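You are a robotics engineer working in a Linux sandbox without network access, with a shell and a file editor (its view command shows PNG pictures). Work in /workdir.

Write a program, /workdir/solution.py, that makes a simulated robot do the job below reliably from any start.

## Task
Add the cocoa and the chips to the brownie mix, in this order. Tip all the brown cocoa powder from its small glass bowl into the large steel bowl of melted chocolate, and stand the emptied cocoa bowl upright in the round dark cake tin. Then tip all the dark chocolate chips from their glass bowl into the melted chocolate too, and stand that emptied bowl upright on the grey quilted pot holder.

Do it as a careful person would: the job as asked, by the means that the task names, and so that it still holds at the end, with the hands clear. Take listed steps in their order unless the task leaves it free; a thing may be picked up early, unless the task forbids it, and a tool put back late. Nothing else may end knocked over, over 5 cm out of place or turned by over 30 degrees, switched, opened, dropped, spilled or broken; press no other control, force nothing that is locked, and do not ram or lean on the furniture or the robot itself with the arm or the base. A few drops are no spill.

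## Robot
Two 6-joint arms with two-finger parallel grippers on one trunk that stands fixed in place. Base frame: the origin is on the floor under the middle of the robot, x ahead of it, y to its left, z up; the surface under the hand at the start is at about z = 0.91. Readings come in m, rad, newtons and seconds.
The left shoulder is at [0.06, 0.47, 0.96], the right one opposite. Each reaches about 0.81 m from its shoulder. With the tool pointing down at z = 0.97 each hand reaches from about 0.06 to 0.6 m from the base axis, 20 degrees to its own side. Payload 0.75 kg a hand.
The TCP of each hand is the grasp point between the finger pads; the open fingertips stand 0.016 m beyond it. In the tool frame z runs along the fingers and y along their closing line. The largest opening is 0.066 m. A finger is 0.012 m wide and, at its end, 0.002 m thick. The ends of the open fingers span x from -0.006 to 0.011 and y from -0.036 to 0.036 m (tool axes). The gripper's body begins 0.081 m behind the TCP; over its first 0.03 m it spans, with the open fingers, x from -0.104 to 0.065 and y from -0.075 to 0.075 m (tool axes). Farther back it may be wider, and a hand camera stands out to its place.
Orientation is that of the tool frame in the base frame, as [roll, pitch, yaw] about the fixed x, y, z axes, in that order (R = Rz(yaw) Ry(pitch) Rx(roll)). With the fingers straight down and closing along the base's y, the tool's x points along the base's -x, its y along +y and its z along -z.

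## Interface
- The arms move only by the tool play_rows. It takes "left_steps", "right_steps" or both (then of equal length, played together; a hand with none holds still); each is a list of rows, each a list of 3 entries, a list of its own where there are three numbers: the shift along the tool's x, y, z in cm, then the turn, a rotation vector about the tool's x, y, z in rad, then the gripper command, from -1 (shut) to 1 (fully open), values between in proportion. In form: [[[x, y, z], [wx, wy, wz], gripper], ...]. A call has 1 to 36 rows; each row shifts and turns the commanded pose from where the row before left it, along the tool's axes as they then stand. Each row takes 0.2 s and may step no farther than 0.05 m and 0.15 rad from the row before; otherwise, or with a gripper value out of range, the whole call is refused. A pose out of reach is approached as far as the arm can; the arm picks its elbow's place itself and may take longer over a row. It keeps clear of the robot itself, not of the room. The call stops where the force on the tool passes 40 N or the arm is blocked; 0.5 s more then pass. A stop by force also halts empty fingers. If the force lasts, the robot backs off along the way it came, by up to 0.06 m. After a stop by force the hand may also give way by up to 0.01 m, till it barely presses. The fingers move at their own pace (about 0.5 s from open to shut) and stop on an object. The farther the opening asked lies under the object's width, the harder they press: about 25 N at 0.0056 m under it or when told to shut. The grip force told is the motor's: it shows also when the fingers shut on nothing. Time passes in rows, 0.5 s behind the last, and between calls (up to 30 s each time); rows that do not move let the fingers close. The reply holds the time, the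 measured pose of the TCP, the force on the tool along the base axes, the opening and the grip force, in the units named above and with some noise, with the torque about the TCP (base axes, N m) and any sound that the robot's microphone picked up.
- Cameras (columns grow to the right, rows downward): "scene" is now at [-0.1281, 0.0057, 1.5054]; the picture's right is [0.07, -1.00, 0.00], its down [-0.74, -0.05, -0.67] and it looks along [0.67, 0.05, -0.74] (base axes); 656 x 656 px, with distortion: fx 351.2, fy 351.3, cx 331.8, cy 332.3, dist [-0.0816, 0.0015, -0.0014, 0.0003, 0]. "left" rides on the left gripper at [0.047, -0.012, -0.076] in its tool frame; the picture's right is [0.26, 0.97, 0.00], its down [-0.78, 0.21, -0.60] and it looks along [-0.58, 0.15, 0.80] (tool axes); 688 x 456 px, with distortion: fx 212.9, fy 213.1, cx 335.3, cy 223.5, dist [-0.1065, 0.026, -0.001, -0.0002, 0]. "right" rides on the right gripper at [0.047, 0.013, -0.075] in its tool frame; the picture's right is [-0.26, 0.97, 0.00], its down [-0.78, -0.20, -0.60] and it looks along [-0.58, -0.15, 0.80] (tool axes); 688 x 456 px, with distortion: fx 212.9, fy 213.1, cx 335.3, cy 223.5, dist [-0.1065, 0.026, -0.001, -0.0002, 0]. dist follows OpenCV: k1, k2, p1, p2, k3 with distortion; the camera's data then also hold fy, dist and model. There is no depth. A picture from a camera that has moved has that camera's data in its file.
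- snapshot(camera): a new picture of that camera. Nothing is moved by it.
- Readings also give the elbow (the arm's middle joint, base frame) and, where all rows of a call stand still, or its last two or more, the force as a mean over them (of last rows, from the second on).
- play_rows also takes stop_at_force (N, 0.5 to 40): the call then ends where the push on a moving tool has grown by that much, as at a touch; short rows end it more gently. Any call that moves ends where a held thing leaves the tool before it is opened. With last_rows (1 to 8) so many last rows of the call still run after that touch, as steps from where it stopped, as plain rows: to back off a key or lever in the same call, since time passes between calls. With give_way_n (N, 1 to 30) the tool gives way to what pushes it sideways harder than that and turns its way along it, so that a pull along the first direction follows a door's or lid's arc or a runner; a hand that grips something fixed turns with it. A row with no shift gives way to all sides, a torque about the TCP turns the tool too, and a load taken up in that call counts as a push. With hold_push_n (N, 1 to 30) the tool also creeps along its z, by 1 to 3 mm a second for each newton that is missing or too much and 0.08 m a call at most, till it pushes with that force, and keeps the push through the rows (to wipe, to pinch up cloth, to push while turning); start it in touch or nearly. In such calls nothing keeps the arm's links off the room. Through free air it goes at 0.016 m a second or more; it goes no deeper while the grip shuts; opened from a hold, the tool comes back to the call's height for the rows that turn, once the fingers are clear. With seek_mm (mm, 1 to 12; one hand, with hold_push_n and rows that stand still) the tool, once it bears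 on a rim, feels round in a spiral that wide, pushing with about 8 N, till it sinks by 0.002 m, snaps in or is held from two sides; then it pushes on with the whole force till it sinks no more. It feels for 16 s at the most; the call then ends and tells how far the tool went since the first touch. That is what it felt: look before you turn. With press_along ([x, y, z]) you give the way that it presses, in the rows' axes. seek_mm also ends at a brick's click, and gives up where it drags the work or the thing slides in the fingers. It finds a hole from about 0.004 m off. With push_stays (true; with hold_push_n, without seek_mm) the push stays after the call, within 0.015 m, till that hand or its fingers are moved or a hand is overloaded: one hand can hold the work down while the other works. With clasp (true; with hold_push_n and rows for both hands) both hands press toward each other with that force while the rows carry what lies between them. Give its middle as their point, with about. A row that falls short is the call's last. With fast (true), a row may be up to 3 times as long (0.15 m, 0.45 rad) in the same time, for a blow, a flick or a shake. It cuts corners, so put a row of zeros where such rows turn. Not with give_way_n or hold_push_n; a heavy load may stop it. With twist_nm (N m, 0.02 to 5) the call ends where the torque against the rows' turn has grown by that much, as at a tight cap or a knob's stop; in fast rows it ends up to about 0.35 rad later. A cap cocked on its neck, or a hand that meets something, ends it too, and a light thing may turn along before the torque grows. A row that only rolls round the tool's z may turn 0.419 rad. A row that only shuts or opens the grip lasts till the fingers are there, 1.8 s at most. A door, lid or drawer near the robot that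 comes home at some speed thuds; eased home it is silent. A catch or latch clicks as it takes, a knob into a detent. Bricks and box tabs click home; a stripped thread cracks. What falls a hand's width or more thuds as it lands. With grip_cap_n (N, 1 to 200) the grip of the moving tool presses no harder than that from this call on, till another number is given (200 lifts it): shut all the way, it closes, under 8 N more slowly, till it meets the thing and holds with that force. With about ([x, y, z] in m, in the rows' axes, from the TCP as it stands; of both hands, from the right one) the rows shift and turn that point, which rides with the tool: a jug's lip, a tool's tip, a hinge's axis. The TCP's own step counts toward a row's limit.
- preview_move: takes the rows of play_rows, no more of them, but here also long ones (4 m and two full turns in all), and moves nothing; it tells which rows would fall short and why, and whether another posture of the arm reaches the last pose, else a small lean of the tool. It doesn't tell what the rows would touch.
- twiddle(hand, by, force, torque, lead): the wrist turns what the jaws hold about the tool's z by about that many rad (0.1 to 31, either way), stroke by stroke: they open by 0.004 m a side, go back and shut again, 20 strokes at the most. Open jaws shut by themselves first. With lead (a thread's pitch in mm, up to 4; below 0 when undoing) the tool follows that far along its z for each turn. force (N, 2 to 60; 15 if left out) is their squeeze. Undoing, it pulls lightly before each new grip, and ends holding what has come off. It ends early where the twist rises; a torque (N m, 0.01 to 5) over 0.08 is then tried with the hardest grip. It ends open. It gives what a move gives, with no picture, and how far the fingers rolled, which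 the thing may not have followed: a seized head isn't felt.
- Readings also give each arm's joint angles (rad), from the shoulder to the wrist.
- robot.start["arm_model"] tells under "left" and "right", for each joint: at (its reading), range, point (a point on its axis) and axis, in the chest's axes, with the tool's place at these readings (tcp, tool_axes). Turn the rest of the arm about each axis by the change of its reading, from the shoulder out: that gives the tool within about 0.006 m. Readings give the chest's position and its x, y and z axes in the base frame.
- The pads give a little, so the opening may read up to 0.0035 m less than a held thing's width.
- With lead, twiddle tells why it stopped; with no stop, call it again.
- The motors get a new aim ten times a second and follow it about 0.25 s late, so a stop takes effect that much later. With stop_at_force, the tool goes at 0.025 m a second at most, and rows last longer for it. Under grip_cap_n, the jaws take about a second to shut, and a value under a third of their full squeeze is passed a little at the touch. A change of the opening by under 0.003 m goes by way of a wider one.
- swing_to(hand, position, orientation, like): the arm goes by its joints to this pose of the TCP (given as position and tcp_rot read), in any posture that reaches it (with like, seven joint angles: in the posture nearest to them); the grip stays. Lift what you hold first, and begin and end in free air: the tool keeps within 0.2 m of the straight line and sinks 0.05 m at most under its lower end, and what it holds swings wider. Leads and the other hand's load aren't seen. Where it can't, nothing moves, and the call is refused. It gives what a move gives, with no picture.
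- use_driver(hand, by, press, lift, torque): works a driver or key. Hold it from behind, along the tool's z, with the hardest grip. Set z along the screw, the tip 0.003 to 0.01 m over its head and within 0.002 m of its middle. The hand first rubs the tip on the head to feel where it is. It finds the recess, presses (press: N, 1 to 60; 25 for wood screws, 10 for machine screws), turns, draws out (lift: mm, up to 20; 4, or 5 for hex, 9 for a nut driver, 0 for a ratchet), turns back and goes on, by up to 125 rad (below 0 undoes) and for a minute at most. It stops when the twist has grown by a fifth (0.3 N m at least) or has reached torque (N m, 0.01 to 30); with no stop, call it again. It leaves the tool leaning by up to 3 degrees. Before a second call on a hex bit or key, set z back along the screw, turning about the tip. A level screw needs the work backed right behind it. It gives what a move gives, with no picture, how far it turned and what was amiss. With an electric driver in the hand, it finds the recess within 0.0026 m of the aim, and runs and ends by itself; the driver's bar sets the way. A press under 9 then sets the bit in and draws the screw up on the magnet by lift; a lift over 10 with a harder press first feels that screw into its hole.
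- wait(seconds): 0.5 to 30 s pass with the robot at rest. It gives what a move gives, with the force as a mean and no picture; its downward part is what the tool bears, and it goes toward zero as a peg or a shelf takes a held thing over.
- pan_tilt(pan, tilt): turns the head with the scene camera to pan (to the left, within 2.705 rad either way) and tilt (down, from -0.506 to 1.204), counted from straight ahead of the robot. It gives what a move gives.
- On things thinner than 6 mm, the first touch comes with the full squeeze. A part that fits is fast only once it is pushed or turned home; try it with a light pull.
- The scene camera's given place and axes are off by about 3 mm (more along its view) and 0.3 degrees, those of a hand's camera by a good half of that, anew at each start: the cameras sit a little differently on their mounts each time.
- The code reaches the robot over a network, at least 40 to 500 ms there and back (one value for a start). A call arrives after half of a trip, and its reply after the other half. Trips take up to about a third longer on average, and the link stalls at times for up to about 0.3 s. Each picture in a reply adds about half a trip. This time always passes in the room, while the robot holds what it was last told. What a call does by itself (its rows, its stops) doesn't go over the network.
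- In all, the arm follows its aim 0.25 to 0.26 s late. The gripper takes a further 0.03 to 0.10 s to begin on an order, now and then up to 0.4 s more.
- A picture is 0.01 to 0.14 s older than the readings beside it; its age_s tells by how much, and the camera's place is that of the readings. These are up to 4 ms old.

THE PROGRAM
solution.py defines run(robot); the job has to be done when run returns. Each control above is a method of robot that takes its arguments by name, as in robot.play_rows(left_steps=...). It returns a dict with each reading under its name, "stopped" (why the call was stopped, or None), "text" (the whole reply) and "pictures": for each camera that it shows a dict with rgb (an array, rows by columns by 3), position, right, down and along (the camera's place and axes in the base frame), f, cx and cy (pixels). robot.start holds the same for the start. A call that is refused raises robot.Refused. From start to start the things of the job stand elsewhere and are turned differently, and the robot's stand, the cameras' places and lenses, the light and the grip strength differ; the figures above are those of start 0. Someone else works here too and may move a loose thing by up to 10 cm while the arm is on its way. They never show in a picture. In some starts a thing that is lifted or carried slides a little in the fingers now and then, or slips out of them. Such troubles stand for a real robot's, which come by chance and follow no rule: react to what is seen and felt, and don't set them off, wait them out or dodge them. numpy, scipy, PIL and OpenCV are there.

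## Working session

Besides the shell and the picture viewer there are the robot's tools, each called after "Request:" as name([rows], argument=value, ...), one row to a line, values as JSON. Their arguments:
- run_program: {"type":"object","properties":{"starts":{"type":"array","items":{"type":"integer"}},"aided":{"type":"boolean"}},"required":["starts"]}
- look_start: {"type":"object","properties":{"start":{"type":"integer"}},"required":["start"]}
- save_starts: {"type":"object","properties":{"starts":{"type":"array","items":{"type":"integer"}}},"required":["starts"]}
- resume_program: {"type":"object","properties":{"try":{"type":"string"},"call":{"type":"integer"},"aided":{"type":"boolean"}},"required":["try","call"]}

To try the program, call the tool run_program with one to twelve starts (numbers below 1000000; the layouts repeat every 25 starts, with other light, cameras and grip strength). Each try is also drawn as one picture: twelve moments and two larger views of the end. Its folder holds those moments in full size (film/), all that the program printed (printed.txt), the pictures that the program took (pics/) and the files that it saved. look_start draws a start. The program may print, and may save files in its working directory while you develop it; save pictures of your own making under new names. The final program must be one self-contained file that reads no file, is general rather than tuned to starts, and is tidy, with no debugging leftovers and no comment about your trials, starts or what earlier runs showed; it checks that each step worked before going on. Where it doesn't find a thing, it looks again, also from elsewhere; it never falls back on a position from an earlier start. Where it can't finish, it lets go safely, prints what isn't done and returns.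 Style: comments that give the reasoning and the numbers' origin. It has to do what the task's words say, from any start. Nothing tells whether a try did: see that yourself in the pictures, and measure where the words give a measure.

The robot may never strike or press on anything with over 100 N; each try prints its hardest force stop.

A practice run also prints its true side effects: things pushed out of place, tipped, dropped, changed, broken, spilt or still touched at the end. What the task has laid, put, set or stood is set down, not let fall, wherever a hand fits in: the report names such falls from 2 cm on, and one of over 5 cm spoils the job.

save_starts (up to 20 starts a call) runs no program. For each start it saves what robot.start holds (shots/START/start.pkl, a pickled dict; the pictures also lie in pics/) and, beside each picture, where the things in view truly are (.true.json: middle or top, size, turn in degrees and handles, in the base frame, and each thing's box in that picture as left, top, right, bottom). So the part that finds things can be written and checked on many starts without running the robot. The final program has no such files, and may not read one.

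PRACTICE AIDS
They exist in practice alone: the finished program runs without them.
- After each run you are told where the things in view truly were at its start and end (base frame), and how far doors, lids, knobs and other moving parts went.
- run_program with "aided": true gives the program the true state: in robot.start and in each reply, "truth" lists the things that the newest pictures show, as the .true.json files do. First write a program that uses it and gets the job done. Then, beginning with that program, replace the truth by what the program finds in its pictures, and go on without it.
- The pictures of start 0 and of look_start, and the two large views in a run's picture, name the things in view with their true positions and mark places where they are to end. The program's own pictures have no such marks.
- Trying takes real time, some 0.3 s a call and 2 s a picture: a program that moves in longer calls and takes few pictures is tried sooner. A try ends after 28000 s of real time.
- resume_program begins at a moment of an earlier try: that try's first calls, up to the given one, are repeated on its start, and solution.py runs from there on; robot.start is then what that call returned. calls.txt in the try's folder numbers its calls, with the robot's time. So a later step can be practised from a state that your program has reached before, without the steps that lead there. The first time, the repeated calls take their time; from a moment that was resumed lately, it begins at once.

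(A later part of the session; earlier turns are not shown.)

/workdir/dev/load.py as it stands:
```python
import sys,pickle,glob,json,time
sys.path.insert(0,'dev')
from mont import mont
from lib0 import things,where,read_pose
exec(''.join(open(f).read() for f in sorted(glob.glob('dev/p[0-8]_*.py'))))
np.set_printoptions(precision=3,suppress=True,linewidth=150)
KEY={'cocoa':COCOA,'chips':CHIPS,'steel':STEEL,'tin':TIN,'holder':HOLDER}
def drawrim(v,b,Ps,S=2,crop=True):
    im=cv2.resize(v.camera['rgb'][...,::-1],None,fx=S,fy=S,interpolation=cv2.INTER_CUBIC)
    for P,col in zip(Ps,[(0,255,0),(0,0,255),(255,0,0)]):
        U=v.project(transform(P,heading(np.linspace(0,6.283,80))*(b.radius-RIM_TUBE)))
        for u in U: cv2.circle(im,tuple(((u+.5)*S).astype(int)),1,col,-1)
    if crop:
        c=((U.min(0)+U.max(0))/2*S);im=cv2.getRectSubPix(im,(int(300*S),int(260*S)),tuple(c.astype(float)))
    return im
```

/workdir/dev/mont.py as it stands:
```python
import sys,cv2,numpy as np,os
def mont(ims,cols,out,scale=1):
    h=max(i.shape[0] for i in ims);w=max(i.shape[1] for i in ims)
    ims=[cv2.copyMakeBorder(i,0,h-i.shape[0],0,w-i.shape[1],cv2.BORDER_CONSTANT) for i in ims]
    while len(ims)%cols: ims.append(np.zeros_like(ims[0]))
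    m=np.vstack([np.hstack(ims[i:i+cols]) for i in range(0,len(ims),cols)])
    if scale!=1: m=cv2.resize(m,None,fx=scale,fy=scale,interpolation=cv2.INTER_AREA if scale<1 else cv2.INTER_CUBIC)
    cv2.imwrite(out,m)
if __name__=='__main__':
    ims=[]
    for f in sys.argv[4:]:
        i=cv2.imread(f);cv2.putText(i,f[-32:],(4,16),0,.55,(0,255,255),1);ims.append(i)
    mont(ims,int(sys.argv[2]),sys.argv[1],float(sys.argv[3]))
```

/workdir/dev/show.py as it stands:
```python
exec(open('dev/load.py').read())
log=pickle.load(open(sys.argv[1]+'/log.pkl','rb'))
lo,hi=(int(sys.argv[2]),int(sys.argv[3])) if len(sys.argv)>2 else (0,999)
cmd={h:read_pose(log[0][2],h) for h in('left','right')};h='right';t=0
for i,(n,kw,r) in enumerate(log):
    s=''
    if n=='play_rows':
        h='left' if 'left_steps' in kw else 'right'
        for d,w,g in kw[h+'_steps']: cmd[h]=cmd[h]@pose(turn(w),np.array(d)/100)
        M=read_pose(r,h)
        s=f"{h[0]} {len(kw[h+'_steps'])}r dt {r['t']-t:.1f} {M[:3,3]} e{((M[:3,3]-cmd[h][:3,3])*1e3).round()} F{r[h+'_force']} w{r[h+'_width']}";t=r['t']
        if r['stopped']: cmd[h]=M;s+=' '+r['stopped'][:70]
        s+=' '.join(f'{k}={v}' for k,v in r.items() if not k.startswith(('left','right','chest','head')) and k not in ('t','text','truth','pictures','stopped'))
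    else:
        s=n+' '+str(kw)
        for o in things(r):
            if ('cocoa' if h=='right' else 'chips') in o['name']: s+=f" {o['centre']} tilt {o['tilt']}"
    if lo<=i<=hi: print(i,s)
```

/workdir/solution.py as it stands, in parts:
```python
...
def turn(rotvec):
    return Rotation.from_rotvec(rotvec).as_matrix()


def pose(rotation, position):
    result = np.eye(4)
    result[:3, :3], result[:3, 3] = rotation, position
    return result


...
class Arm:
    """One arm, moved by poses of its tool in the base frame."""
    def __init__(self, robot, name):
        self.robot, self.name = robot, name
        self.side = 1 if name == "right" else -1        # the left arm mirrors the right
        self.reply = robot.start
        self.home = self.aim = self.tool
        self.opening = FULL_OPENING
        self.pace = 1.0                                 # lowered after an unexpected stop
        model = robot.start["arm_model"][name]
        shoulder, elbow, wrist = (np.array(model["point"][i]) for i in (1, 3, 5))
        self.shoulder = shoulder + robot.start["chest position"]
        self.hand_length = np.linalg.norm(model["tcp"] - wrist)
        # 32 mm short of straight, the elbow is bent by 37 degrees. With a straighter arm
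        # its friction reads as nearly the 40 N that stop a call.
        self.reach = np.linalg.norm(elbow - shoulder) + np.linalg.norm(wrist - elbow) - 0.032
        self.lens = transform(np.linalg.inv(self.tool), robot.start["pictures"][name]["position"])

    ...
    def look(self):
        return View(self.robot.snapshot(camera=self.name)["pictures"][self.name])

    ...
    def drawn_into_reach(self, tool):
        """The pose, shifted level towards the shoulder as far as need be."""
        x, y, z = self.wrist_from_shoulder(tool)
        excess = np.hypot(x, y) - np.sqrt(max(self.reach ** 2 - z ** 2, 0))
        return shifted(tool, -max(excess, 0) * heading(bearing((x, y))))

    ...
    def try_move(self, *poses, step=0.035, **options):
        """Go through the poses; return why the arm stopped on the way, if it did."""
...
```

```bash
cd /workdir; ls runs/007_start15/pics/*.png | xargs -n1 basename | tr '\n' ' '; ls runs/007_start15/film; python dev/show.py runs/007_start7 20 29 | cut -c1-150;  python dev/show.py runs/007_start7 50 57 | cut -c1-150; python dev/show.py runs/007_start8 32 39 | cut -c1-400
```

```text
000_left.png 000_right.png 000_scene.png 001_scene.png 003_right.png 006_right.png 008_right.png 012_right.png 014_scene.png 015_right.png 019_right.png 023_right.png 027_right.png 031_right.png 033_scene.png 036_left.png 038_left.png 040_left.png 044_left.png 047_scene.png 048_left.png 052_left.png 056_left.png 060_left.png 064_left.png 066_scene.png 00_0s.png
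01_7s.png
02_13s.png
03_24s.png
04_37s.png
05_48s.png
06_53s.png
07_66s.png
08_73s.png
09_86s.png
10_93s.png
11_97s.png
20 r 8r dt 2.7 [ 0.595 -0.262  0.996] e[-2.  1.  0.] F[-6.5, -2.4, -0.8] w0.0029
21 r 16r dt 1.4 [ 0.594 -0.263  0.989] e[-3.  0. 53.] F[-21.1, -7.5, -10.1] w0.0029 stopped in row 3 (right hand): the force on the tool changed by as
22 r 14r dt 1.5 [ 0.597 -0.262  0.987] e[-0.  1. 52.] F[-9.7, -3.5, -5.7] w0.0029 stopped in row 5 (right hand): the force on the tool changed by as m
23 r 14r dt 1.3 [ 0.595 -0.263  0.985] e[-2.  0. 49.] F[-16.3, -5.9, -7.5] w0.0029 stopped in row 3 (right hand): the force on the tool changed by as 
24 r 13r dt 1.5 [ 0.596 -0.263  0.981] e[-1.  0. 46.] F[-21.4, -7.6, -9.5] w0.0029 stopped in row 5 (right hand): the force on the tool changed by as 
25 snapshot {'camera': 'right'} [0.643, -0.245, 0.966] tilt 1
26 r 3r dt 2.2 [ 0.596 -0.263  0.981] e[0. 0. 0.] F[1.1, 1.4, 2.2] w0.0221
27 r 7r dt 2.0 [ 0.555 -0.278  1.08 ] e[ 5.  3. -6.] F[23.7, 8.7, 7.9] w0.0221
28 snapshot {'camera': 'right'} [0.646, -0.247, 0.942] tilt 0
29 r 14r dt 3.8 [ 0.303 -0.47   1.157] e[ 3. -1. -1.] F[13.5, -0.3, 10.1] w0.0221
50 l 15r dt 1.3 [0.606 0.291 1.003] e[-1.  1. 50.] F[-8.6, 3.1, -6.1] w0.0032 stopped in row 3 (left hand): the force on the tool changed by as muchst
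51 l 13r dt 0.9 [0.606 0.292 1.005] e[-2.  1. 51.] F[-7.0, 2.4, -3.0] w0.0032 stopped in row 1 (left hand): the force on the tool changed by as muchst
52 l 13r dt 1.0 [0.605 0.292 1.005] e[-3.  1. 52.] F[-25.9, 7.7, -10.7] w0.0032 stopped in row 2 (left hand): the force on the tool changed by as much
53 l 14r dt 1.4 [0.606 0.292 1.002] e[-2.  1. 49.] F[-22.2, 7.0, -10.6] w0.0032 stopped in row 4 (left hand): the force on the tool changed by as much
54 snapshot {'camera': 'left'} [0.671, 0.273, 0.981] tilt 3
55 l 3r dt 1.6 [0.607 0.291 1.009] e[ 1. -1.  7.] F[-23.0, 6.9, -7.9] w0.0219
56 l 6r dt 1.9 [0.57  0.302 1.076] e[  7.  -3. -10.] F[25.1, -8.0, 8.3] w0.0219
57 snapshot {'camera': 'left'} [0.674, 0.273, 0.953] tilt 1
32 l 4r dt 2.5 [0.289 0.289 0.968] e[-1. -0.  6.] F[0.6, -2.2, 8.4] w0.0399
33 snapshot {'camera': 'left'} [0.342, 0.25, 0.943] tilt 0
34 l 3r dt 2.2 [0.289 0.291 0.964] e[-1.  2.  2.] F[0.0, -0.6, 2.8] w0.0029
35 l 7r dt 2.3 [0.291 0.292 1.081] e[ -1.  -2. -42.] F[2.3, -3.1, 7.8] w0.0 stopped in row 7 (left hand): the held thing left the tool; the commanstopped in row 7 (left hand)=the held thing left the tool; the commanded pose is now the measured one
36 l 3r dt 1.6 [0.291 0.292 1.08 ] e[ 0.  0. -1.] F[3.7, -3.8, 7.0] w0.022
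37 l 16r dt 4.1 [0.298 0.469 1.155] e[-3. -1. -2.] F[-9.9, -0.1, -13.1] w0.022
38 snapshot {'camera': 'scene'} [0.34, 0.255, 0.943] tilt 0
39 l 16r dt 5.5 [0.333 0.203 1.07 ] e[-3.  4. -5.] F[-8.5, 10.4, -6.8] w0.0398
```

View /workdir/runs/007_start15/film.png

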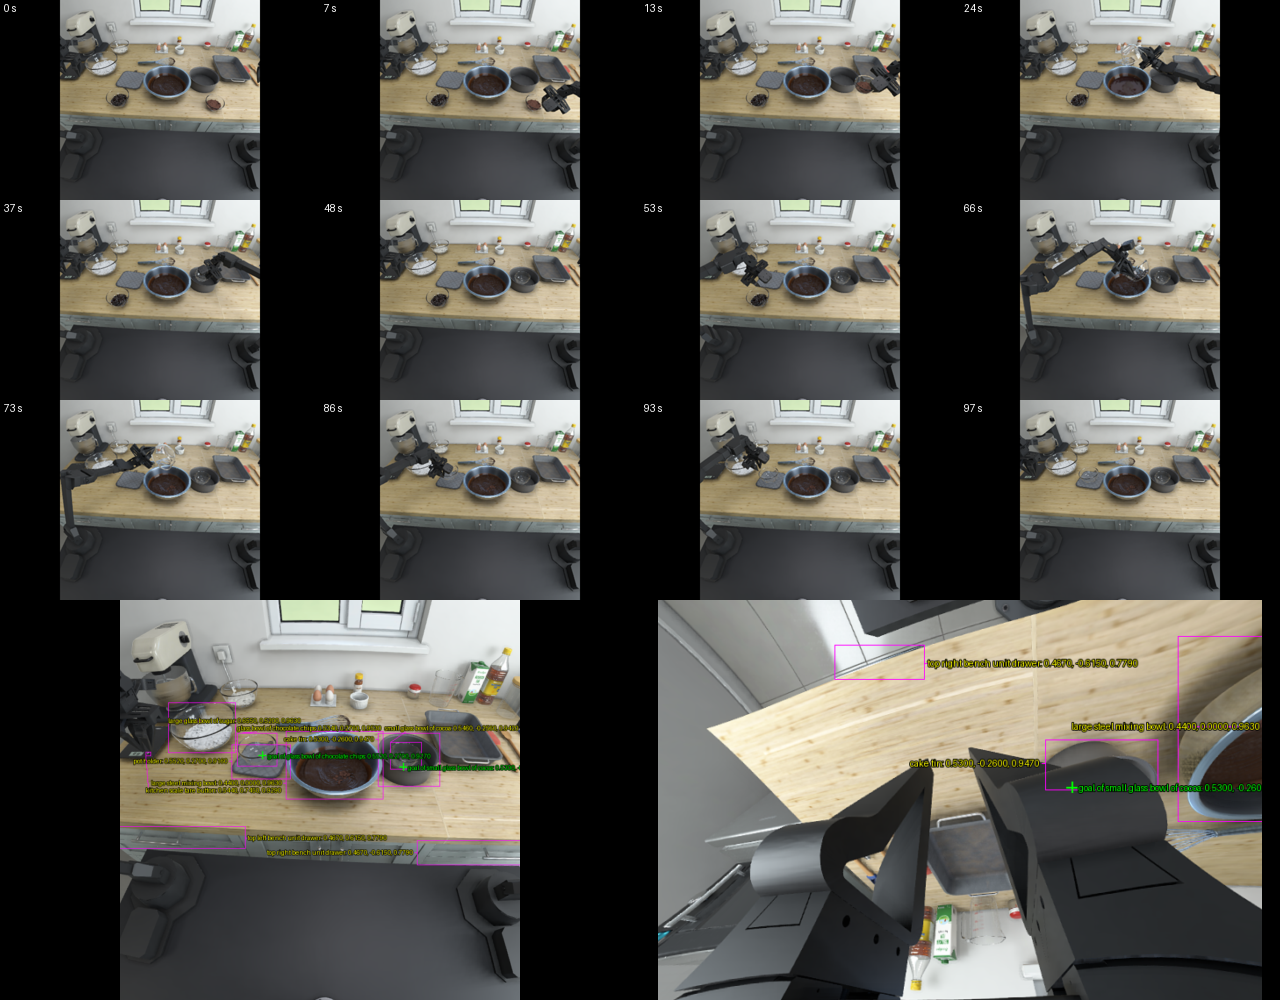

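```bash
cd /workdir; python - <<'E'
import cv2,numpy as np,sys
sys.path.insert(0,'dev')
from mont import mont
P='runs/007_start15/pics/'
a,b,c=[cv2.imread(P+n+'_scene.png')[170:430] for n in('001','033','066')]
mont([b,np.clip(cv2.absdiff(a,b).astype(int)*3,0,255).astype(np.uint8),c,np.clip(cv2.absdiff(c,b).astype(int)*3,0,255).astype(np.uint8)],2,'view/a.png',1.5)
E
P=runs/007_start15/pics; python dev/mont.py view/b.png 3 0.9 $P/015_right.png $P/019_right.png $P/023_right.png $P/048_left.png $P/052_left.png $P/064_left.png
```

```text
(no output)
```

View /workdir/view/a.png

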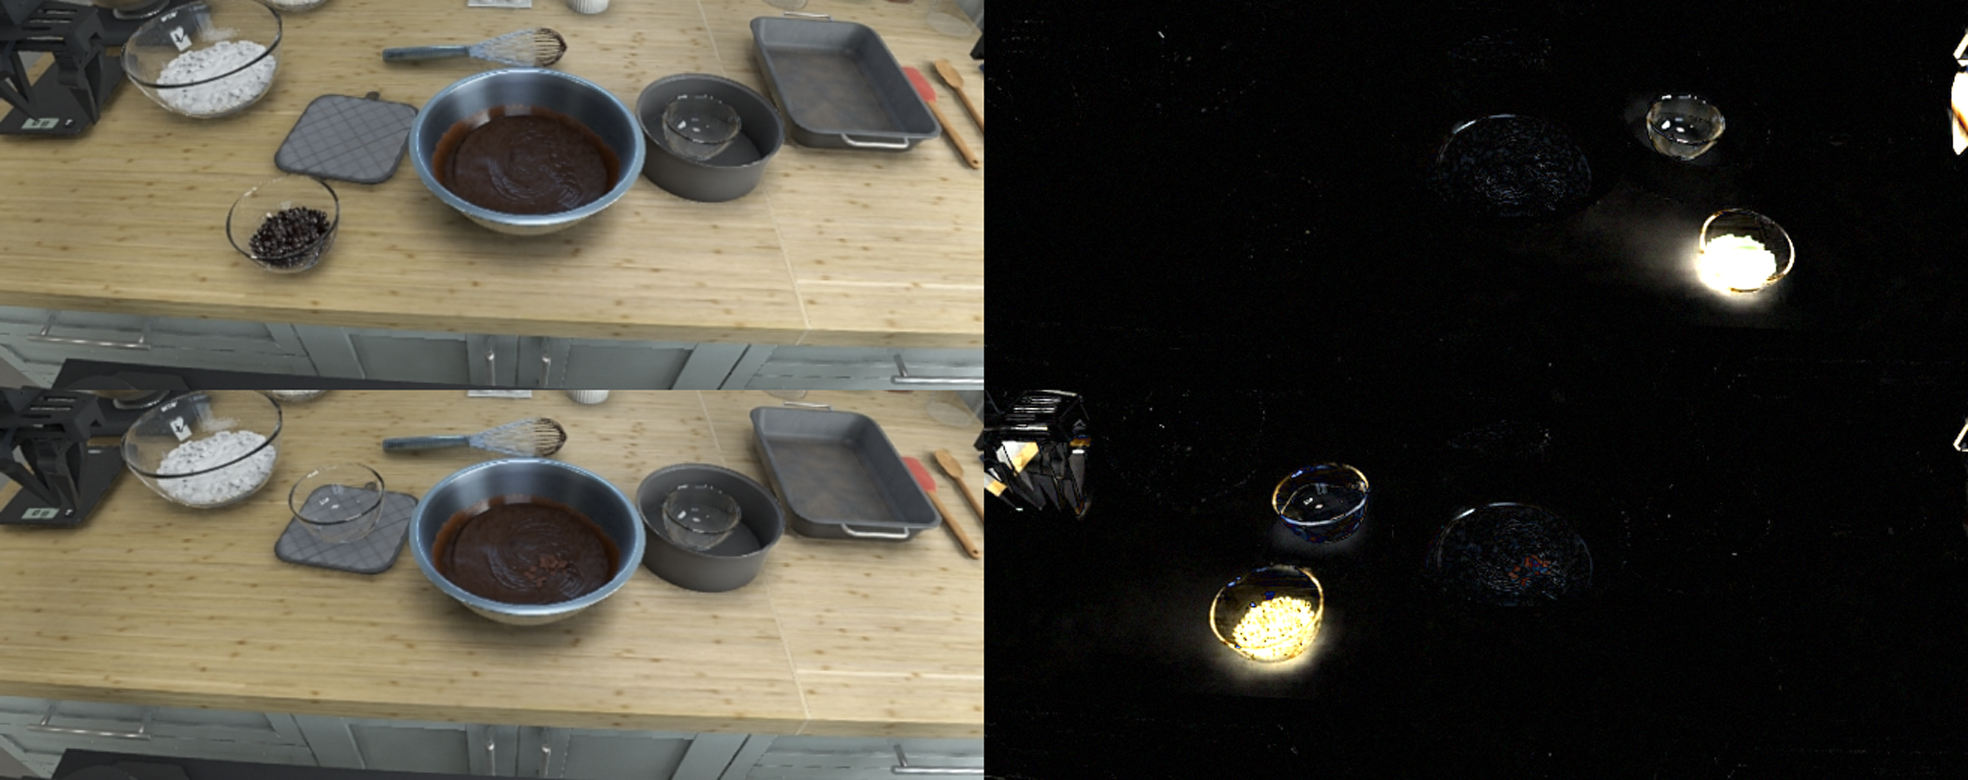

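View /workdir/view/b.png

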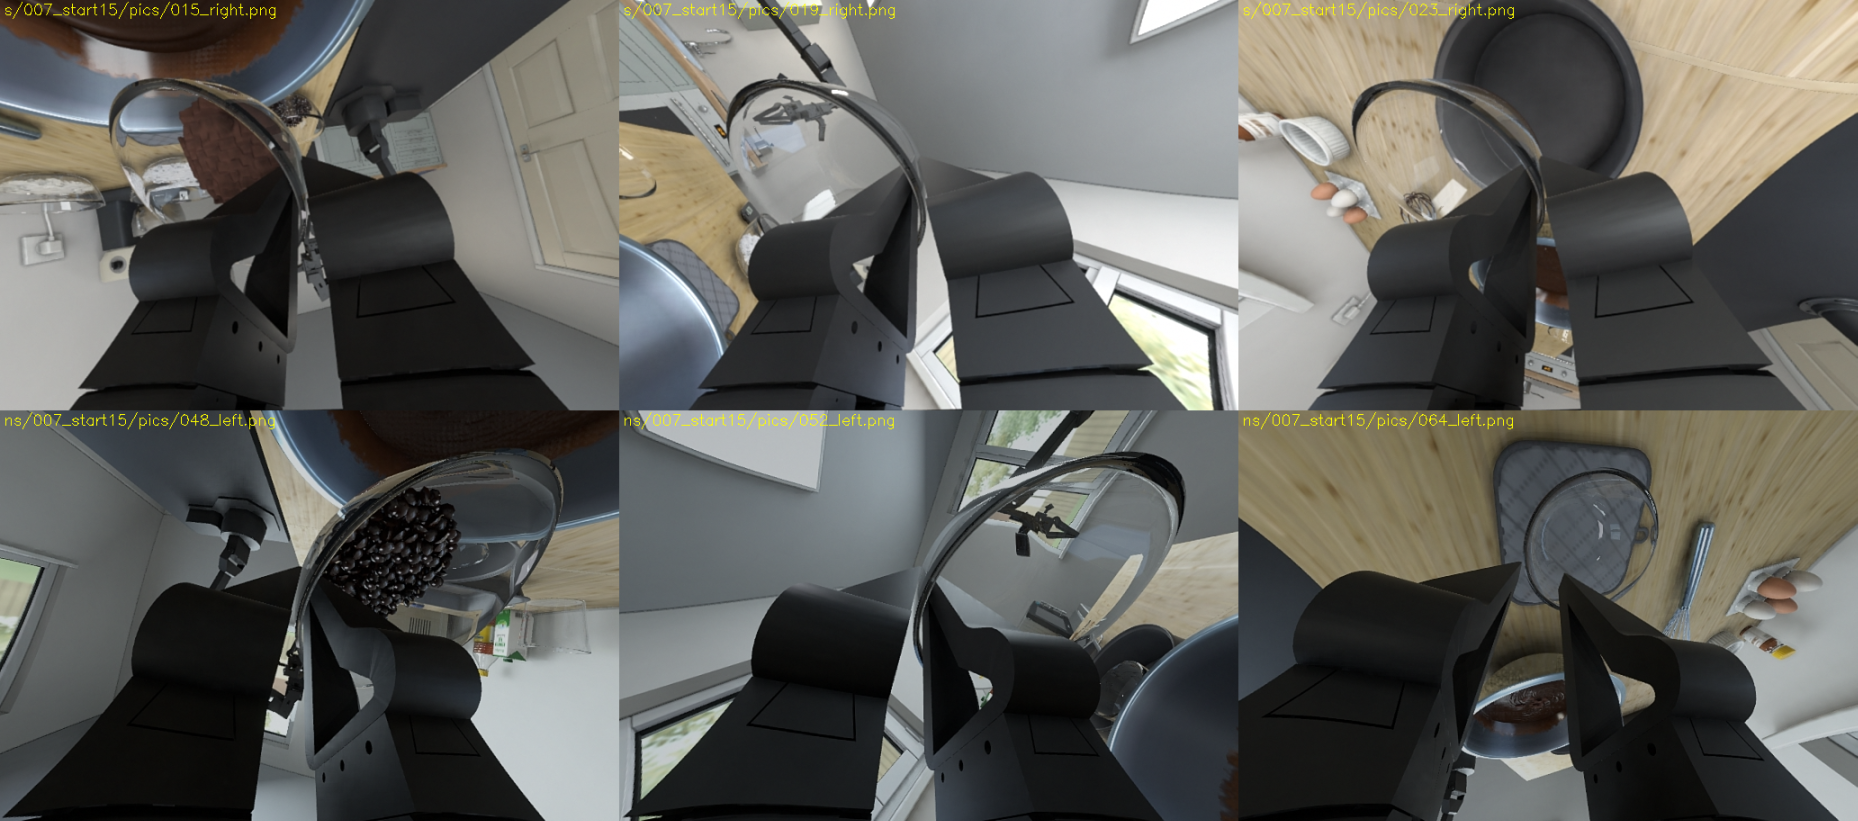

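```bash
cd /workdir; python - <<'E'
import cv2,numpy as np,sys,glob
sys.path.insert(0,'dev')
from mont import mont
F=sorted(glob.glob('runs/007_start15/film/*'))
print(cv2.imread(F[0]).shape)
P='runs/007_start15/pics/'
ims=[cv2.imread(f) for f in [F[3],F[7],F[8],P+'014_scene.png',P+'047_scene.png']]
a,c=[cv2.imread(P+n+'_scene.png') for n in('001','066')]
d=np.clip(cv2.GaussianBlur(cv2.absdiff(a,c),(0,0),1).astype(int)*8,0,255).astype(np.uint8)
ims=[cv2.resize(cv2.resize(i,(656,656))[110:370,220:480],(656,656),interpolation=cv2.INTER_CUBIC) for i in ims]+[d]
mont(ims,3,'view/a.png',1)
E
python dev/show.py runs/007_start15 9 17 | cut -c1-200;python dev/show.py runs/007_start15 35 43 | cut -c1-200; python - <<'E'
import pickle,glob
for d in sorted(glob.glob('/workdir/runs/007*')):
    log=pickle.load(open(d+'/log.pkl','rb'))
    ks=set()
    for i,(n,kw,r) in enumerate(log):
        for k in r:
            if not k.startswith(('left','right','chest','head','stopped','arm_')) and k not in ('t','text','truth','pictures'): print(d[-8:],i,k,r[k])
E
```

```text
(400, 640, 3)
9 r 8r dt 2.2 [ 0.271 -0.324  1.103] e[ 1.  1. -9.] F[-1.8, -0.1, -11.4] w0.0031
10 snapshot {'camera': 'right'} [0.317, -0.298, 1.088] tilt 2
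11 r 15r dt 4.1 [0.362 0.017 1.126] e[ 0. -1. -4.] F[2.5, 2.7, 4.5] w0.0027
12 snapshot {'camera': 'scene'} [0.398, 0.053, 1.101] tilt 53
13 snapshot {'camera': 'right'} [0.398, 0.053, 1.101] tilt 53
14 r 25r dt 6.8 [ 0.451 -0.069  1.219] e[ 1.  3. -6.] F[-17.6, -10.7, -0.8] w0.0027
15 r 6r dt 2.0 [ 0.452 -0.068  1.216] e[  2.   3. -10.] F[-13.8, -7.5, -2.5] w0.0027
16 snapshot {'camera': 'right'} [0.432, -0.007, 1.194] tilt 144
17 r 25r dt 5.9 [ 0.328 -0.01   1.095] e[  6.   7. -27.] F[10.2, 13.7, -0.1] w0.0027
35 l 8r dt 2.3 [0.261 0.335 1.111] e[ -3.   0. -11.] F[-3.2, 4.7, -14.6] w0.003
36 snapshot {'camera': 'left'} [0.322, 0.304, 1.092] tilt 3
37 l 16r dt 4.3 [ 0.345 -0.022  1.136] e[-0.  0. -9.] F[4.7, -4.5, 4.2] w0.003
38 snapshot {'camera': 'scene'} [0.394, -0.065, 1.102] tilt 51
39 snapshot {'camera': 'left'} [0.394, -0.065, 1.102] tilt 51
40 l 25r dt 6.6 [0.453 0.091 1.217] e[ 1. -3. -8.] F[-18.7, 9.9, -2.2] w0.003
41 l 6r dt 1.8 [0.451 0.094 1.215] e[ -1.  -0. -10.] F[-4.0, 2.0, 0.7] w0.003
42 snapshot {'camera': 'left'} [0.427, 0.017, 1.184] tilt 140
43 l 25r dt 5.9 [0.306 0.01  1.106] e[  4.  -6. -28.] F[9.9, -13.7, -0.5] w0.003
_start10 1 taken 
_start10 3 taken 
_start10 5 taken 
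_start10 7 taken 
_start10 10 taken 
_start10 12 taken 
_start10 13 taken 
_start10 16 taken 
_start10 19 taken 
_start10 25 taken 
_start10 28 taken 
_start10 30 taken 
_start10 32 taken 
_start10 34 taken 
_start10 36 taken 
_start10 39 taken 
_start10 41 taken 
_start10 42 taken 
_start10 45 taken 
_start10 48 taken 
_start10 51 taken 
_start10 54 taken 
_start10 56 taken 
_start11 1 taken 
_start11 3 taken 
_start11 5 taken 
_start11 7 taken 
_start11 10 taken 
_start11 12 taken 
_start11 13 taken 
_start11 16 taken 
_start11 19 taken 
_start11 22 taken 
_start11 25 taken 
_start11 27 taken 
_start11 29 taken 
_start11 31 taken 
_start11 33 taken 
_start11 36 taken 
_start11 38 taken 
_start11 39 taken 
_start11 42 taken 
_start11 45 taken 
_start11 48 taken 
_start11 51 taken 
_start11 53 taken 
_start12 1 taken 
_start12 3 taken 
_start12 5 taken 
_start12 7 taken 
_start12 10 taken 
_start12 12 taken 
_start12 13 taken 
_start12 16 taken 
_start12 19 taken 
_start12 22 taken 
_start12 25 taken 
_start12 27 taken 
_start12 29 taken 
_start12 31 taken 
_start12 33 taken 
_start12 36 taken 
_start12 38 taken 
_start12 39 taken 
_start12 42 taken 
_start12 45 taken 
_start12 48 taken 
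_start12 51 taken 
_start12 53 taken 
_start13 1 taken 
_start13 3 taken 
_start13 5 taken 
_start13 7 taken 
_start13 10 taken 
_start13 12 taken 
_start13 13 taken 
_start13 16 taken 
_start13 19 taken 
_start13 22 taken 
_start13 25 taken 
_start13 27 taken 
_start13 29 taken 
_start13 31 taken 
_start13 33 taken 
_start13 36 taken 
_start13 38 taken 
_start13 39 taken 
_start13 42 taken 
_start13 45 taken 
_start13 48 taken 
_start13 51 taken 
_start13 53 taken 
_start14 1 taken 
_start14 3 taken 
_start14 5 taken 
_start14 7 taken 
_start14 10 taken 
_start14 12 taken 
_start14 13 taken 
_start14 16 taken 
_start14 19 taken 
_start14 22 taken 
_start14 25 taken 
_start14 27 taken 
_start14 29 taken 
_start14 31 taken 
_start14 33 taken 
_start14 36 taken 
_start14 38 taken 
_start14 39 taken 
_start14 42 taken 
_start14 45 taken 
_start14 48 taken 
_start14 51 taken 
_start14 53 taken 
_start15 1 taken 
_start15 3 taken 
_start15 5 taken 
_start15 7 taken 
_start15 10 taken 
_start15 12 taken 
_start15 13 taken 
_start15 16 taken 
_start15 19 taken 
_start15 22 taken 
_start15 25 taken 
_start15 27 taken 
_start15 29 taken 
_start15 31 taken 
_start15 33 taken 
_start15 36 taken 
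_start15 38 taken 
_start15 39 taken 
_start15 42 taken 
_start15 45 taken 
_start15 48 taken 
_start15 51 taken 
_start15 53 taken 
_start16 1 taken 
_start16 3 taken 
_start16 5 taken 
_start16 7 taken 
_start16 10 taken 
_start16 12 taken 
_start16 13 taken 
_start16 16 taken 
_start16 19 taken 
_start16 22 taken 
_start16 25 taken 
_start16 27 taken 
_start16 29 taken 
_start16 31 taken 
_start16 33 taken 
_start16 36 taken 
_start16 38 taken 
_start16 39 taken 
_start16 42 taken 
_start16 45 taken 
_start16 48 taken 
_start16 51 taken 
_start16 53 taken 
7_start4 1 taken 
7_start4 3 taken 
7_start4 5 taken 
7_start4 7 taken 
7_start4 10 taken 
7_start4 12 taken 
7_start4 13 taken 
7_start4 16 taken 
7_start4 19 taken 
7_start4 22 taken 
7_start4 25 taken 
7_start4 27 taken 
7_start4 29 taken 
7_start4 31 taken 
7_start4 33 taken 
7_start4 36 taken 
7_start4 38 taken 
7_start4 39 taken 
7_start4 42 taken 
7_start4 45 taken 
7_start4 48 taken 
7_start4 51 taken 
7_start4 53 taken 
7_start5 1 taken 
7_start5 3 taken 
7_start5 5 taken 
7_start5 7 taken 
7_start5 10 taken 
7_start5 12 taken 
7_start5 13 taken 
7_start5 16 taken 
7_start5 19 taken 
7_start5 22 taken 
7_start5 25 taken 
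7_start5 27 taken 
7_start5 29 taken 
7_start5 31 taken 
7_start5 33 taken 
7_start5 36 taken 
7_start5 38 taken 
7_start5 39 taken 
7_start5 42 taken 
7_start5 45 taken 
7_start5 48 taken 
7_start5 51 taken 
7_start5 53 taken 
7_start7 1 taken 
7_start7 3 taken 
7_start7 5 taken 
7_start7 7 taken 
7_start7 10 taken 
7_start7 12 taken 
7_start7 13 taken 
7_start7 16 taken 
7_start7 19 taken 
7_start7 25 taken 
7_start7 28 taken 
7_start7 30 taken 
7_start7 32 taken 
7_start7 34 taken 
7_start7 36 taken 
7_start7 39 taken 
7_start7 41 taken 
7_start7 42 taken 
7_start7 45 taken 
7_start7 48 taken 
7_start7 54 taken 
7_start7 57 taken 
7_start7 59 taken 
7_start8 1 taken 
7_start8 3 taken 
7_start8 5 taken 
7_start8 7 taken 
7_start8 10 taken 
7_start8 12 taken 
7_start8 13 taken 
7_start8 16 taken 
7_start8 19 taken 
7_start8 22 taken 
7_start8 25 taken 
7_start8 27 taken 
7_start8 29 taken 
7_start8 31 taken 
7_start8 33 taken 
7_start8 38 taken 
7_start8 40 taken 
7_start8 42 taken 
7_start8 44 taken 
7_start8 47 taken 
7_start8 49 taken 
7_start8 50 taken 
7_start8 53 taken 
7_start8 56 taken 
7_start8 59 taken 
7_start8 62 taken 
7_start8 64 taken 
7_start9 1 taken 
7_start9 3 taken 
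7_start9 5 taken 
7_start9 7 taken 
7_start9 10 taken 
7_start9 12 taken 
7_start9 13 taken 
7_start9 16 taken 
7_start9 19 taken 
7_start9 22 taken 
7_start9 25 taken 
7_start9 27 taken 
7_start9 29 taken 
7_start9 31 taken 
7_start9 33 taken 
7_start9 36 taken 
7_start9 38 taken 
7_start9 39 taken 
7_start9 42 taken 
7_start9 45 taken 
7_start9 48 taken 
7_start9 51 taken 
7_start9 53 taken 
```

View /workdir/view/a.png

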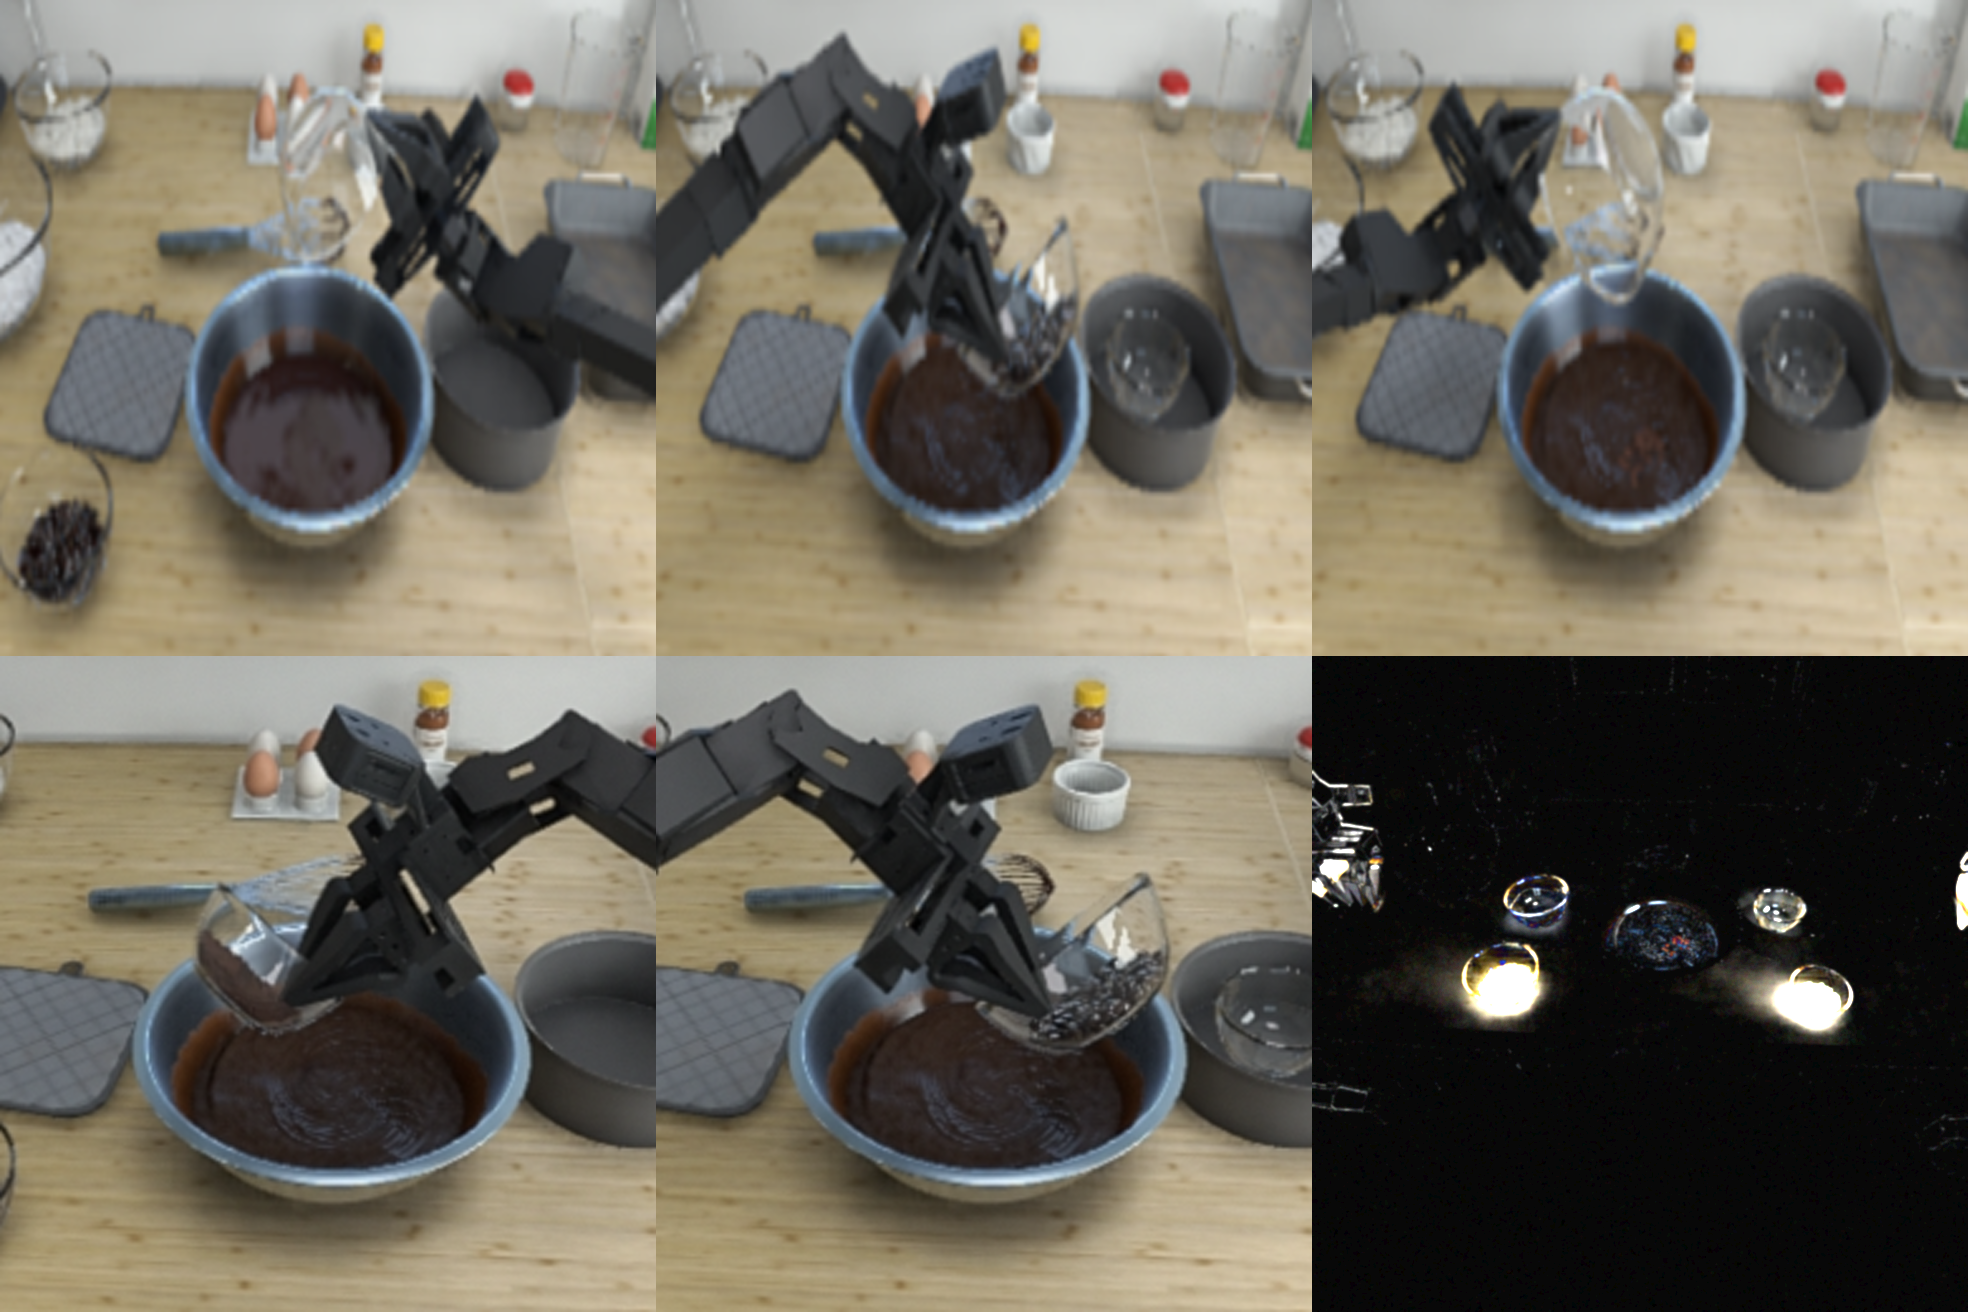

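```bash
cd /workdir; sed -n '1,2p;14,19p;26,28p;39,45p' runs/007_start15/calls.txt | cut -c1-100; printf 'def run(robot):\n    robot.wait(seconds=1.0)\n' > solution.py
```

```text
1 0.1 s snapshot
2 4.4 s play_rows
14 24.2 s play_rows
15 26.2 s play_rows
16 26.4 s snapshot
17 32.1 s play_rows
18 34.6 s play_rows
19 34.7 s snapshot
26 47.7 s play_rows
27 47.9 s snapshot
28 52.9 s play_rows
39 66.8 s snapshot
40 72.8 s play_rows
41 74.6 s play_rows
42 74.8 s snapshot
43 80.5 s play_rows
44 83.2 s play_rows
45 83.4 s snapshot
```

Request:
resume_program(try="007_start15", call=27)

```text
start 15: the program ran to its end; ended at 50 s after 1 calls; force stops 0; side effects: spilled 3 ml or g; something was spilt; picture: runs/008_start15/film.png
truly, at the start (base frame, m): small glass bowl of cocoa middle [0.315, -0.292, 0.938], turned 102.0 degrees; large steel mixing bowl middle [0.44, 0.0, 0.963], turned -90.0 degrees; cake tin top [0.53, -0.26, 0.914], turned -90.0 degrees; glass bowl of chocolate chips middle [0.323, 0.297, 0.943], turned -145.0 degrees; pot holder middle [0.552, 0.27, 0.916], turned -99.0 degrees; cake tin middle [0.53, -0.26, 0.947], turned -90.0 degrees; large glass bowl of sugar middle [0.655, 0.52, 0.963], turned -90.0 degrees; kitchen scale tare button middle [0.544, 0.745, 0.929], slid to -0.0 (shut 0.0, open 0.002); top left bench unit drawer middle [0.467, 0.615, 0.779], slid to 0.0 (shut 0.0, open 0.475); top right bench unit drawer middle [0.467, -0.615, 0.779], slid to 0.0 (shut 0.0, open 0.475)
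truly, at the end (base frame, m): small glass bowl of cocoa middle [0.546, -0.256, 0.942], turned 90.0 degrees; large steel mixing bowl middle [0.44, 0.0, 0.963], turned -90.0 degrees; cake tin top [0.53, -0.26, 0.914], turned -90.0 degrees; glass bowl of chocolate chips middle [0.323, 0.297, 0.943], turned -145.0 degrees; pot holder middle [0.552, 0.27, 0.916], turned -99.0 degrees; cake tin middle [0.53, -0.26, 0.947], turned -90.0 degrees; large glass bowl of sugar middle [0.655, 0.52, 0.963], turned -90.0 degrees; kitchen scale tare button middle [0.544, 0.745, 0.929], slid to -0.0 (shut 0.0, open 0.002); top right bench unit drawer middle [0.467, -0.615, 0.779], slid to 0.0 (shut 0.0, open 0.475); top left bench unit drawer middle [0.467, 0.615, 0.779], slid to 0.0 (shut 0.0, open 0.475)
truly, parts that move: kitchen scale tare button slides from 0 (shut) to 2 (open) mm: -0 at the start, -0 to -0 on the way, -0 at the end; top left bench unit drawer slides from 0 (shut) to 475 (open) mm: 0 at the start, 0 to 0 on the way, 0 at the end; top right bench unit drawer slides from 0 (shut) to 475 (open) mm: 0 at the start, 0 to 0 on the way, 0 at the end
```

Request:
resume_program(try="007_start15", call=13)

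```text
start 15: the program ran to its end; ended at 20 s after 1 calls; force stops 0; side effects: cocoa bowl tipped; cocoa bowl is still touched; cocoa bowl does not stay where it was left; picture: runs/009_start15/film.png
truly, at the start (base frame, m): small glass bowl of cocoa middle [0.315, -0.292, 0.938], turned 102.0 degrees; large steel mixing bowl middle [0.44, 0.0, 0.963], turned -90.0 degrees; cake tin top [0.53, -0.26, 0.914], turned -90.0 degrees; glass bowl of chocolate chips middle [0.323, 0.297, 0.943], turned -145.0 degrees; pot holder middle [0.552, 0.27, 0.916], turned -99.0 degrees; cake tin middle [0.53, -0.26, 0.947], turned -90.0 degrees; large glass bowl of sugar middle [0.655, 0.52, 0.963], turned -90.0 degrees; kitchen scale tare button middle [0.544, 0.745, 0.929], slid to -0.0 (shut 0.0, open 0.002); top left bench unit drawer middle [0.467, 0.615, 0.779], slid to 0.0 (shut 0.0, open 0.475); top right bench unit drawer middle [0.467, -0.615, 0.779], slid to 0.0 (shut 0.0, open 0.475)
truly, at the end (base frame, m): small glass bowl of cocoa middle [0.398, 0.053, 1.1], turned 73.0 degrees; large steel mixing bowl middle [0.44, 0.0, 0.963], turned -90.0 degrees; cake tin top [0.53, -0.26, 0.914], turned -90.0 degrees; glass bowl of chocolate chips middle [0.323, 0.297, 0.943], turned -145.0 degrees; pot holder middle [0.552, 0.27, 0.916], turned -99.0 degrees; cake tin middle [0.53, -0.26, 0.947], turned -90.0 degrees; large glass bowl of sugar middle [0.655, 0.52, 0.963], turned -90.0 degrees; kitchen scale tare button middle [0.544, 0.745, 0.929], slid to -0.0 (shut 0.0, open 0.002); top left bench unit drawer middle [0.467, 0.615, 0.779], slid to 0.0 (shut 0.0, open 0.475); steel balloon whisk middle [0.752, 0.095, 0.935], turned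 -89.0 degrees
truly, parts that move: kitchen scale tare button slides from 0 (shut) to 2 (open) mm: -0 at the start, -0 to -0 on the way, -0 at the end; top left bench unit drawer slides from 0 (shut) to 475 (open) mm: 0 at the start, 0 to 0 on the way, 0 at the end; top right bench unit drawer slides from 0 (shut) to 475 (open) mm: 0 at the start, 0 to 0 on the way, 0 at the end
```

Request:
resume_program(try="007_start15", call=14)

```text
start 15: the program ran to its end; ended at 26 s after 1 calls; force stops 0; side effects: cocoa bowl tipped; spilled 3 ml or g; cocoa bowl is still touched; something was spilt; picture: runs/010_start15/film.png
truly, at the start (base frame, m): small glass bowl of cocoa middle [0.315, -0.292, 0.938], turned 102.0 degrees; large steel mixing bowl middle [0.44, 0.0, 0.963], turned -90.0 degrees; cake tin top [0.53, -0.26, 0.914], turned -90.0 degrees; glass bowl of chocolate chips middle [0.323, 0.297, 0.943], turned -145.0 degrees; pot holder middle [0.552, 0.27, 0.916], turned -99.0 degrees; cake tin middle [0.53, -0.26, 0.947], turned -90.0 degrees; large glass bowl of sugar middle [0.655, 0.52, 0.963], turned -90.0 degrees; kitchen scale tare button middle [0.544, 0.745, 0.929], slid to -0.0 (shut 0.0, open 0.002); top left bench unit drawer middle [0.467, 0.615, 0.779], slid to 0.0 (shut 0.0, open 0.475); top right bench unit drawer middle [0.467, -0.615, 0.779], slid to 0.0 (shut 0.0, open 0.475)
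truly, at the end (base frame, m): small glass bowl of cocoa middle [0.431, -0.007, 1.198], turned 28.0 degrees; large steel mixing bowl middle [0.44, 0.0, 0.963], turned -90.0 degrees; cake tin top [0.53, -0.26, 0.914], turned -90.0 degrees; glass bowl of chocolate chips middle [0.323, 0.297, 0.943], turned -145.0 degrees; pot holder middle [0.552, 0.27, 0.916], turned -99.0 degrees; cake tin middle [0.53, -0.26, 0.947], turned -90.0 degrees; large glass bowl of sugar middle [0.655, 0.52, 0.963], turned -90.0 degrees; kitchen scale tare button middle [0.544, 0.745, 0.929], slid to -0.0 (shut 0.0, open 0.002); top left bench unit drawer middle [0.467, 0.615, 0.779], slid to 0.0 (shut 0.0, open 0.475)
truly, parts that move: kitchen scale tare button slides from 0 (shut) to 2 (open) mm: -0 at the start, -0 to -0 on the way, -0 at the end; top left bench unit drawer slides from 0 (shut) to 475 (open) mm: 0 at the start, 0 to 0 on the way, 0 at the end; top right bench unit drawer slides from 0 (shut) to 475 (open) mm: 0 at the start, 0 to 0 on the way, 0 at the end
```

```bash
cd /workdir; cat dev/p[1-3]_*.py > solution.py; cat >> solution.py <<'E'
def run(robot):
    for h in ('right','left'):
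        a=Arm(robot,h) if 'arm_model' in robot.start and h in robot.start.get('pictures',{}) else None
        if a is None:
            import pickle
            class P:
                start={**pickle.load(open('/workdir/shots/15/start.pkl','rb')),**{k:v for k,v in robot.wait(seconds=.5).items() if k!='pictures'}}
                play_rows=staticmethod(robot.play_rows);snapshot=staticmethod(robot.snapshot)
            a=Arm(P,h)
        s=a.side
        R0=a.home[:3,:3]
        for p,yaw,lean in (((.62,-.08*s,1.12),.6*s,.7),((.22,-.08*s,1.06),.9*s,.3)):
            T=pose(turn(yaw*Z)@turn(-lean*Y)@R0,np.array(p))
            a.try_move(a.drawn_into_reach(T));a.look()
            if p[0]>.5:a.try_move(a.home)
        a.try_move(a.home)
E
python - <<'E'
import pickle
s=pickle.load(open('/workdir/shots/15/start.pkl','rb'))
d={'arm_model':s['arm_model'],'pictures':{h:{'position':list(s['pictures'][h]['position'])} for h in('left','right')}}
t=open('/workdir/solution.py').read().replace("pickle.load(open('/workdir/shots/15/start.pkl','rb'))",repr(d))
open('/workdir/solution.py','w').write(t);open('/workdir/dev/model.txt','w').write(repr(d))
E
```

```text
(no output)
```

Request:
resume_program(try="007_start15", call=27)

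```text
start 15: the program ran to its end; ended at 77 s after 14 calls; force stops 0; side effects: spilled 3 ml or g; something was spilt; picture: runs/011_start15/film.png
truly, at the start (base frame, m): small glass bowl of cocoa middle [0.315, -0.292, 0.938], turned 102.0 degrees; large steel mixing bowl middle [0.44, 0.0, 0.963], turned -90.0 degrees; cake tin top [0.53, -0.26, 0.914], turned -90.0 degrees; glass bowl of chocolate chips middle [0.323, 0.297, 0.943], turned -145.0 degrees; pot holder middle [0.552, 0.27, 0.916], turned -99.0 degrees; cake tin middle [0.53, -0.26, 0.947], turned -90.0 degrees; large glass bowl of sugar middle [0.655, 0.52, 0.963], turned -90.0 degrees; kitchen scale tare button middle [0.544, 0.745, 0.929], slid to -0.0 (shut 0.0, open 0.002); top left bench unit drawer middle [0.467, 0.615, 0.779], slid to 0.0 (shut 0.0, open 0.475); top right bench unit drawer middle [0.467, -0.615, 0.779], slid to 0.0 (shut 0.0, open 0.475)
truly, at the end (base frame, m): small glass bowl of cocoa middle [0.546, -0.256, 0.942], turned 90.0 degrees; large steel mixing bowl middle [0.44, 0.0, 0.963], turned -90.0 degrees; cake tin top [0.53, -0.26, 0.914], turned -90.0 degrees; glass bowl of chocolate chips middle [0.323, 0.297, 0.943], turned -145.0 degrees; pot holder middle [0.552, 0.27, 0.916], turned -99.0 degrees; cake tin middle [0.53, -0.26, 0.947], turned -90.0 degrees; large glass bowl of sugar middle [0.655, 0.52, 0.963], turned -90.0 degrees; kitchen scale tare button middle [0.544, 0.745, 0.929], slid to -0.0 (shut 0.0, open 0.002); top left bench unit drawer middle [0.467, 0.615, 0.779], slid to 0.0 (shut 0.0, open 0.475); top right bench unit drawer middle [0.467, -0.615, 0.779], slid to 0.0 (shut 0.0, open 0.475)
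truly, parts that move: kitchen scale tare button slides from 0 (shut) to 2 (open) mm: -0 at the start, -0 to -0 on the way, -0 at the end; top left bench unit drawer slides from 0 (shut) to 475 (open) mm: 0 at the start, 0 to 0 on the way, 0 at the end; top right bench unit drawer slides from 0 (shut) to 475 (open) mm: 0 at the start, 0 to 0 on the way, 0 at the end
```

```bash
cd /workdir; ls runs/011_start15/pics/*.png; python dev/mont.py view/a.png 2 1.4 $(ls runs/011_start15/pics/*t.png | tail -4)
```

```text
runs/011_start15/pics/035_scene.png
runs/011_start15/pics/038_right.png
runs/011_start15/pics/042_right.png
runs/011_start15/pics/047_left.png
runs/011_start15/pics/051_left.png
```

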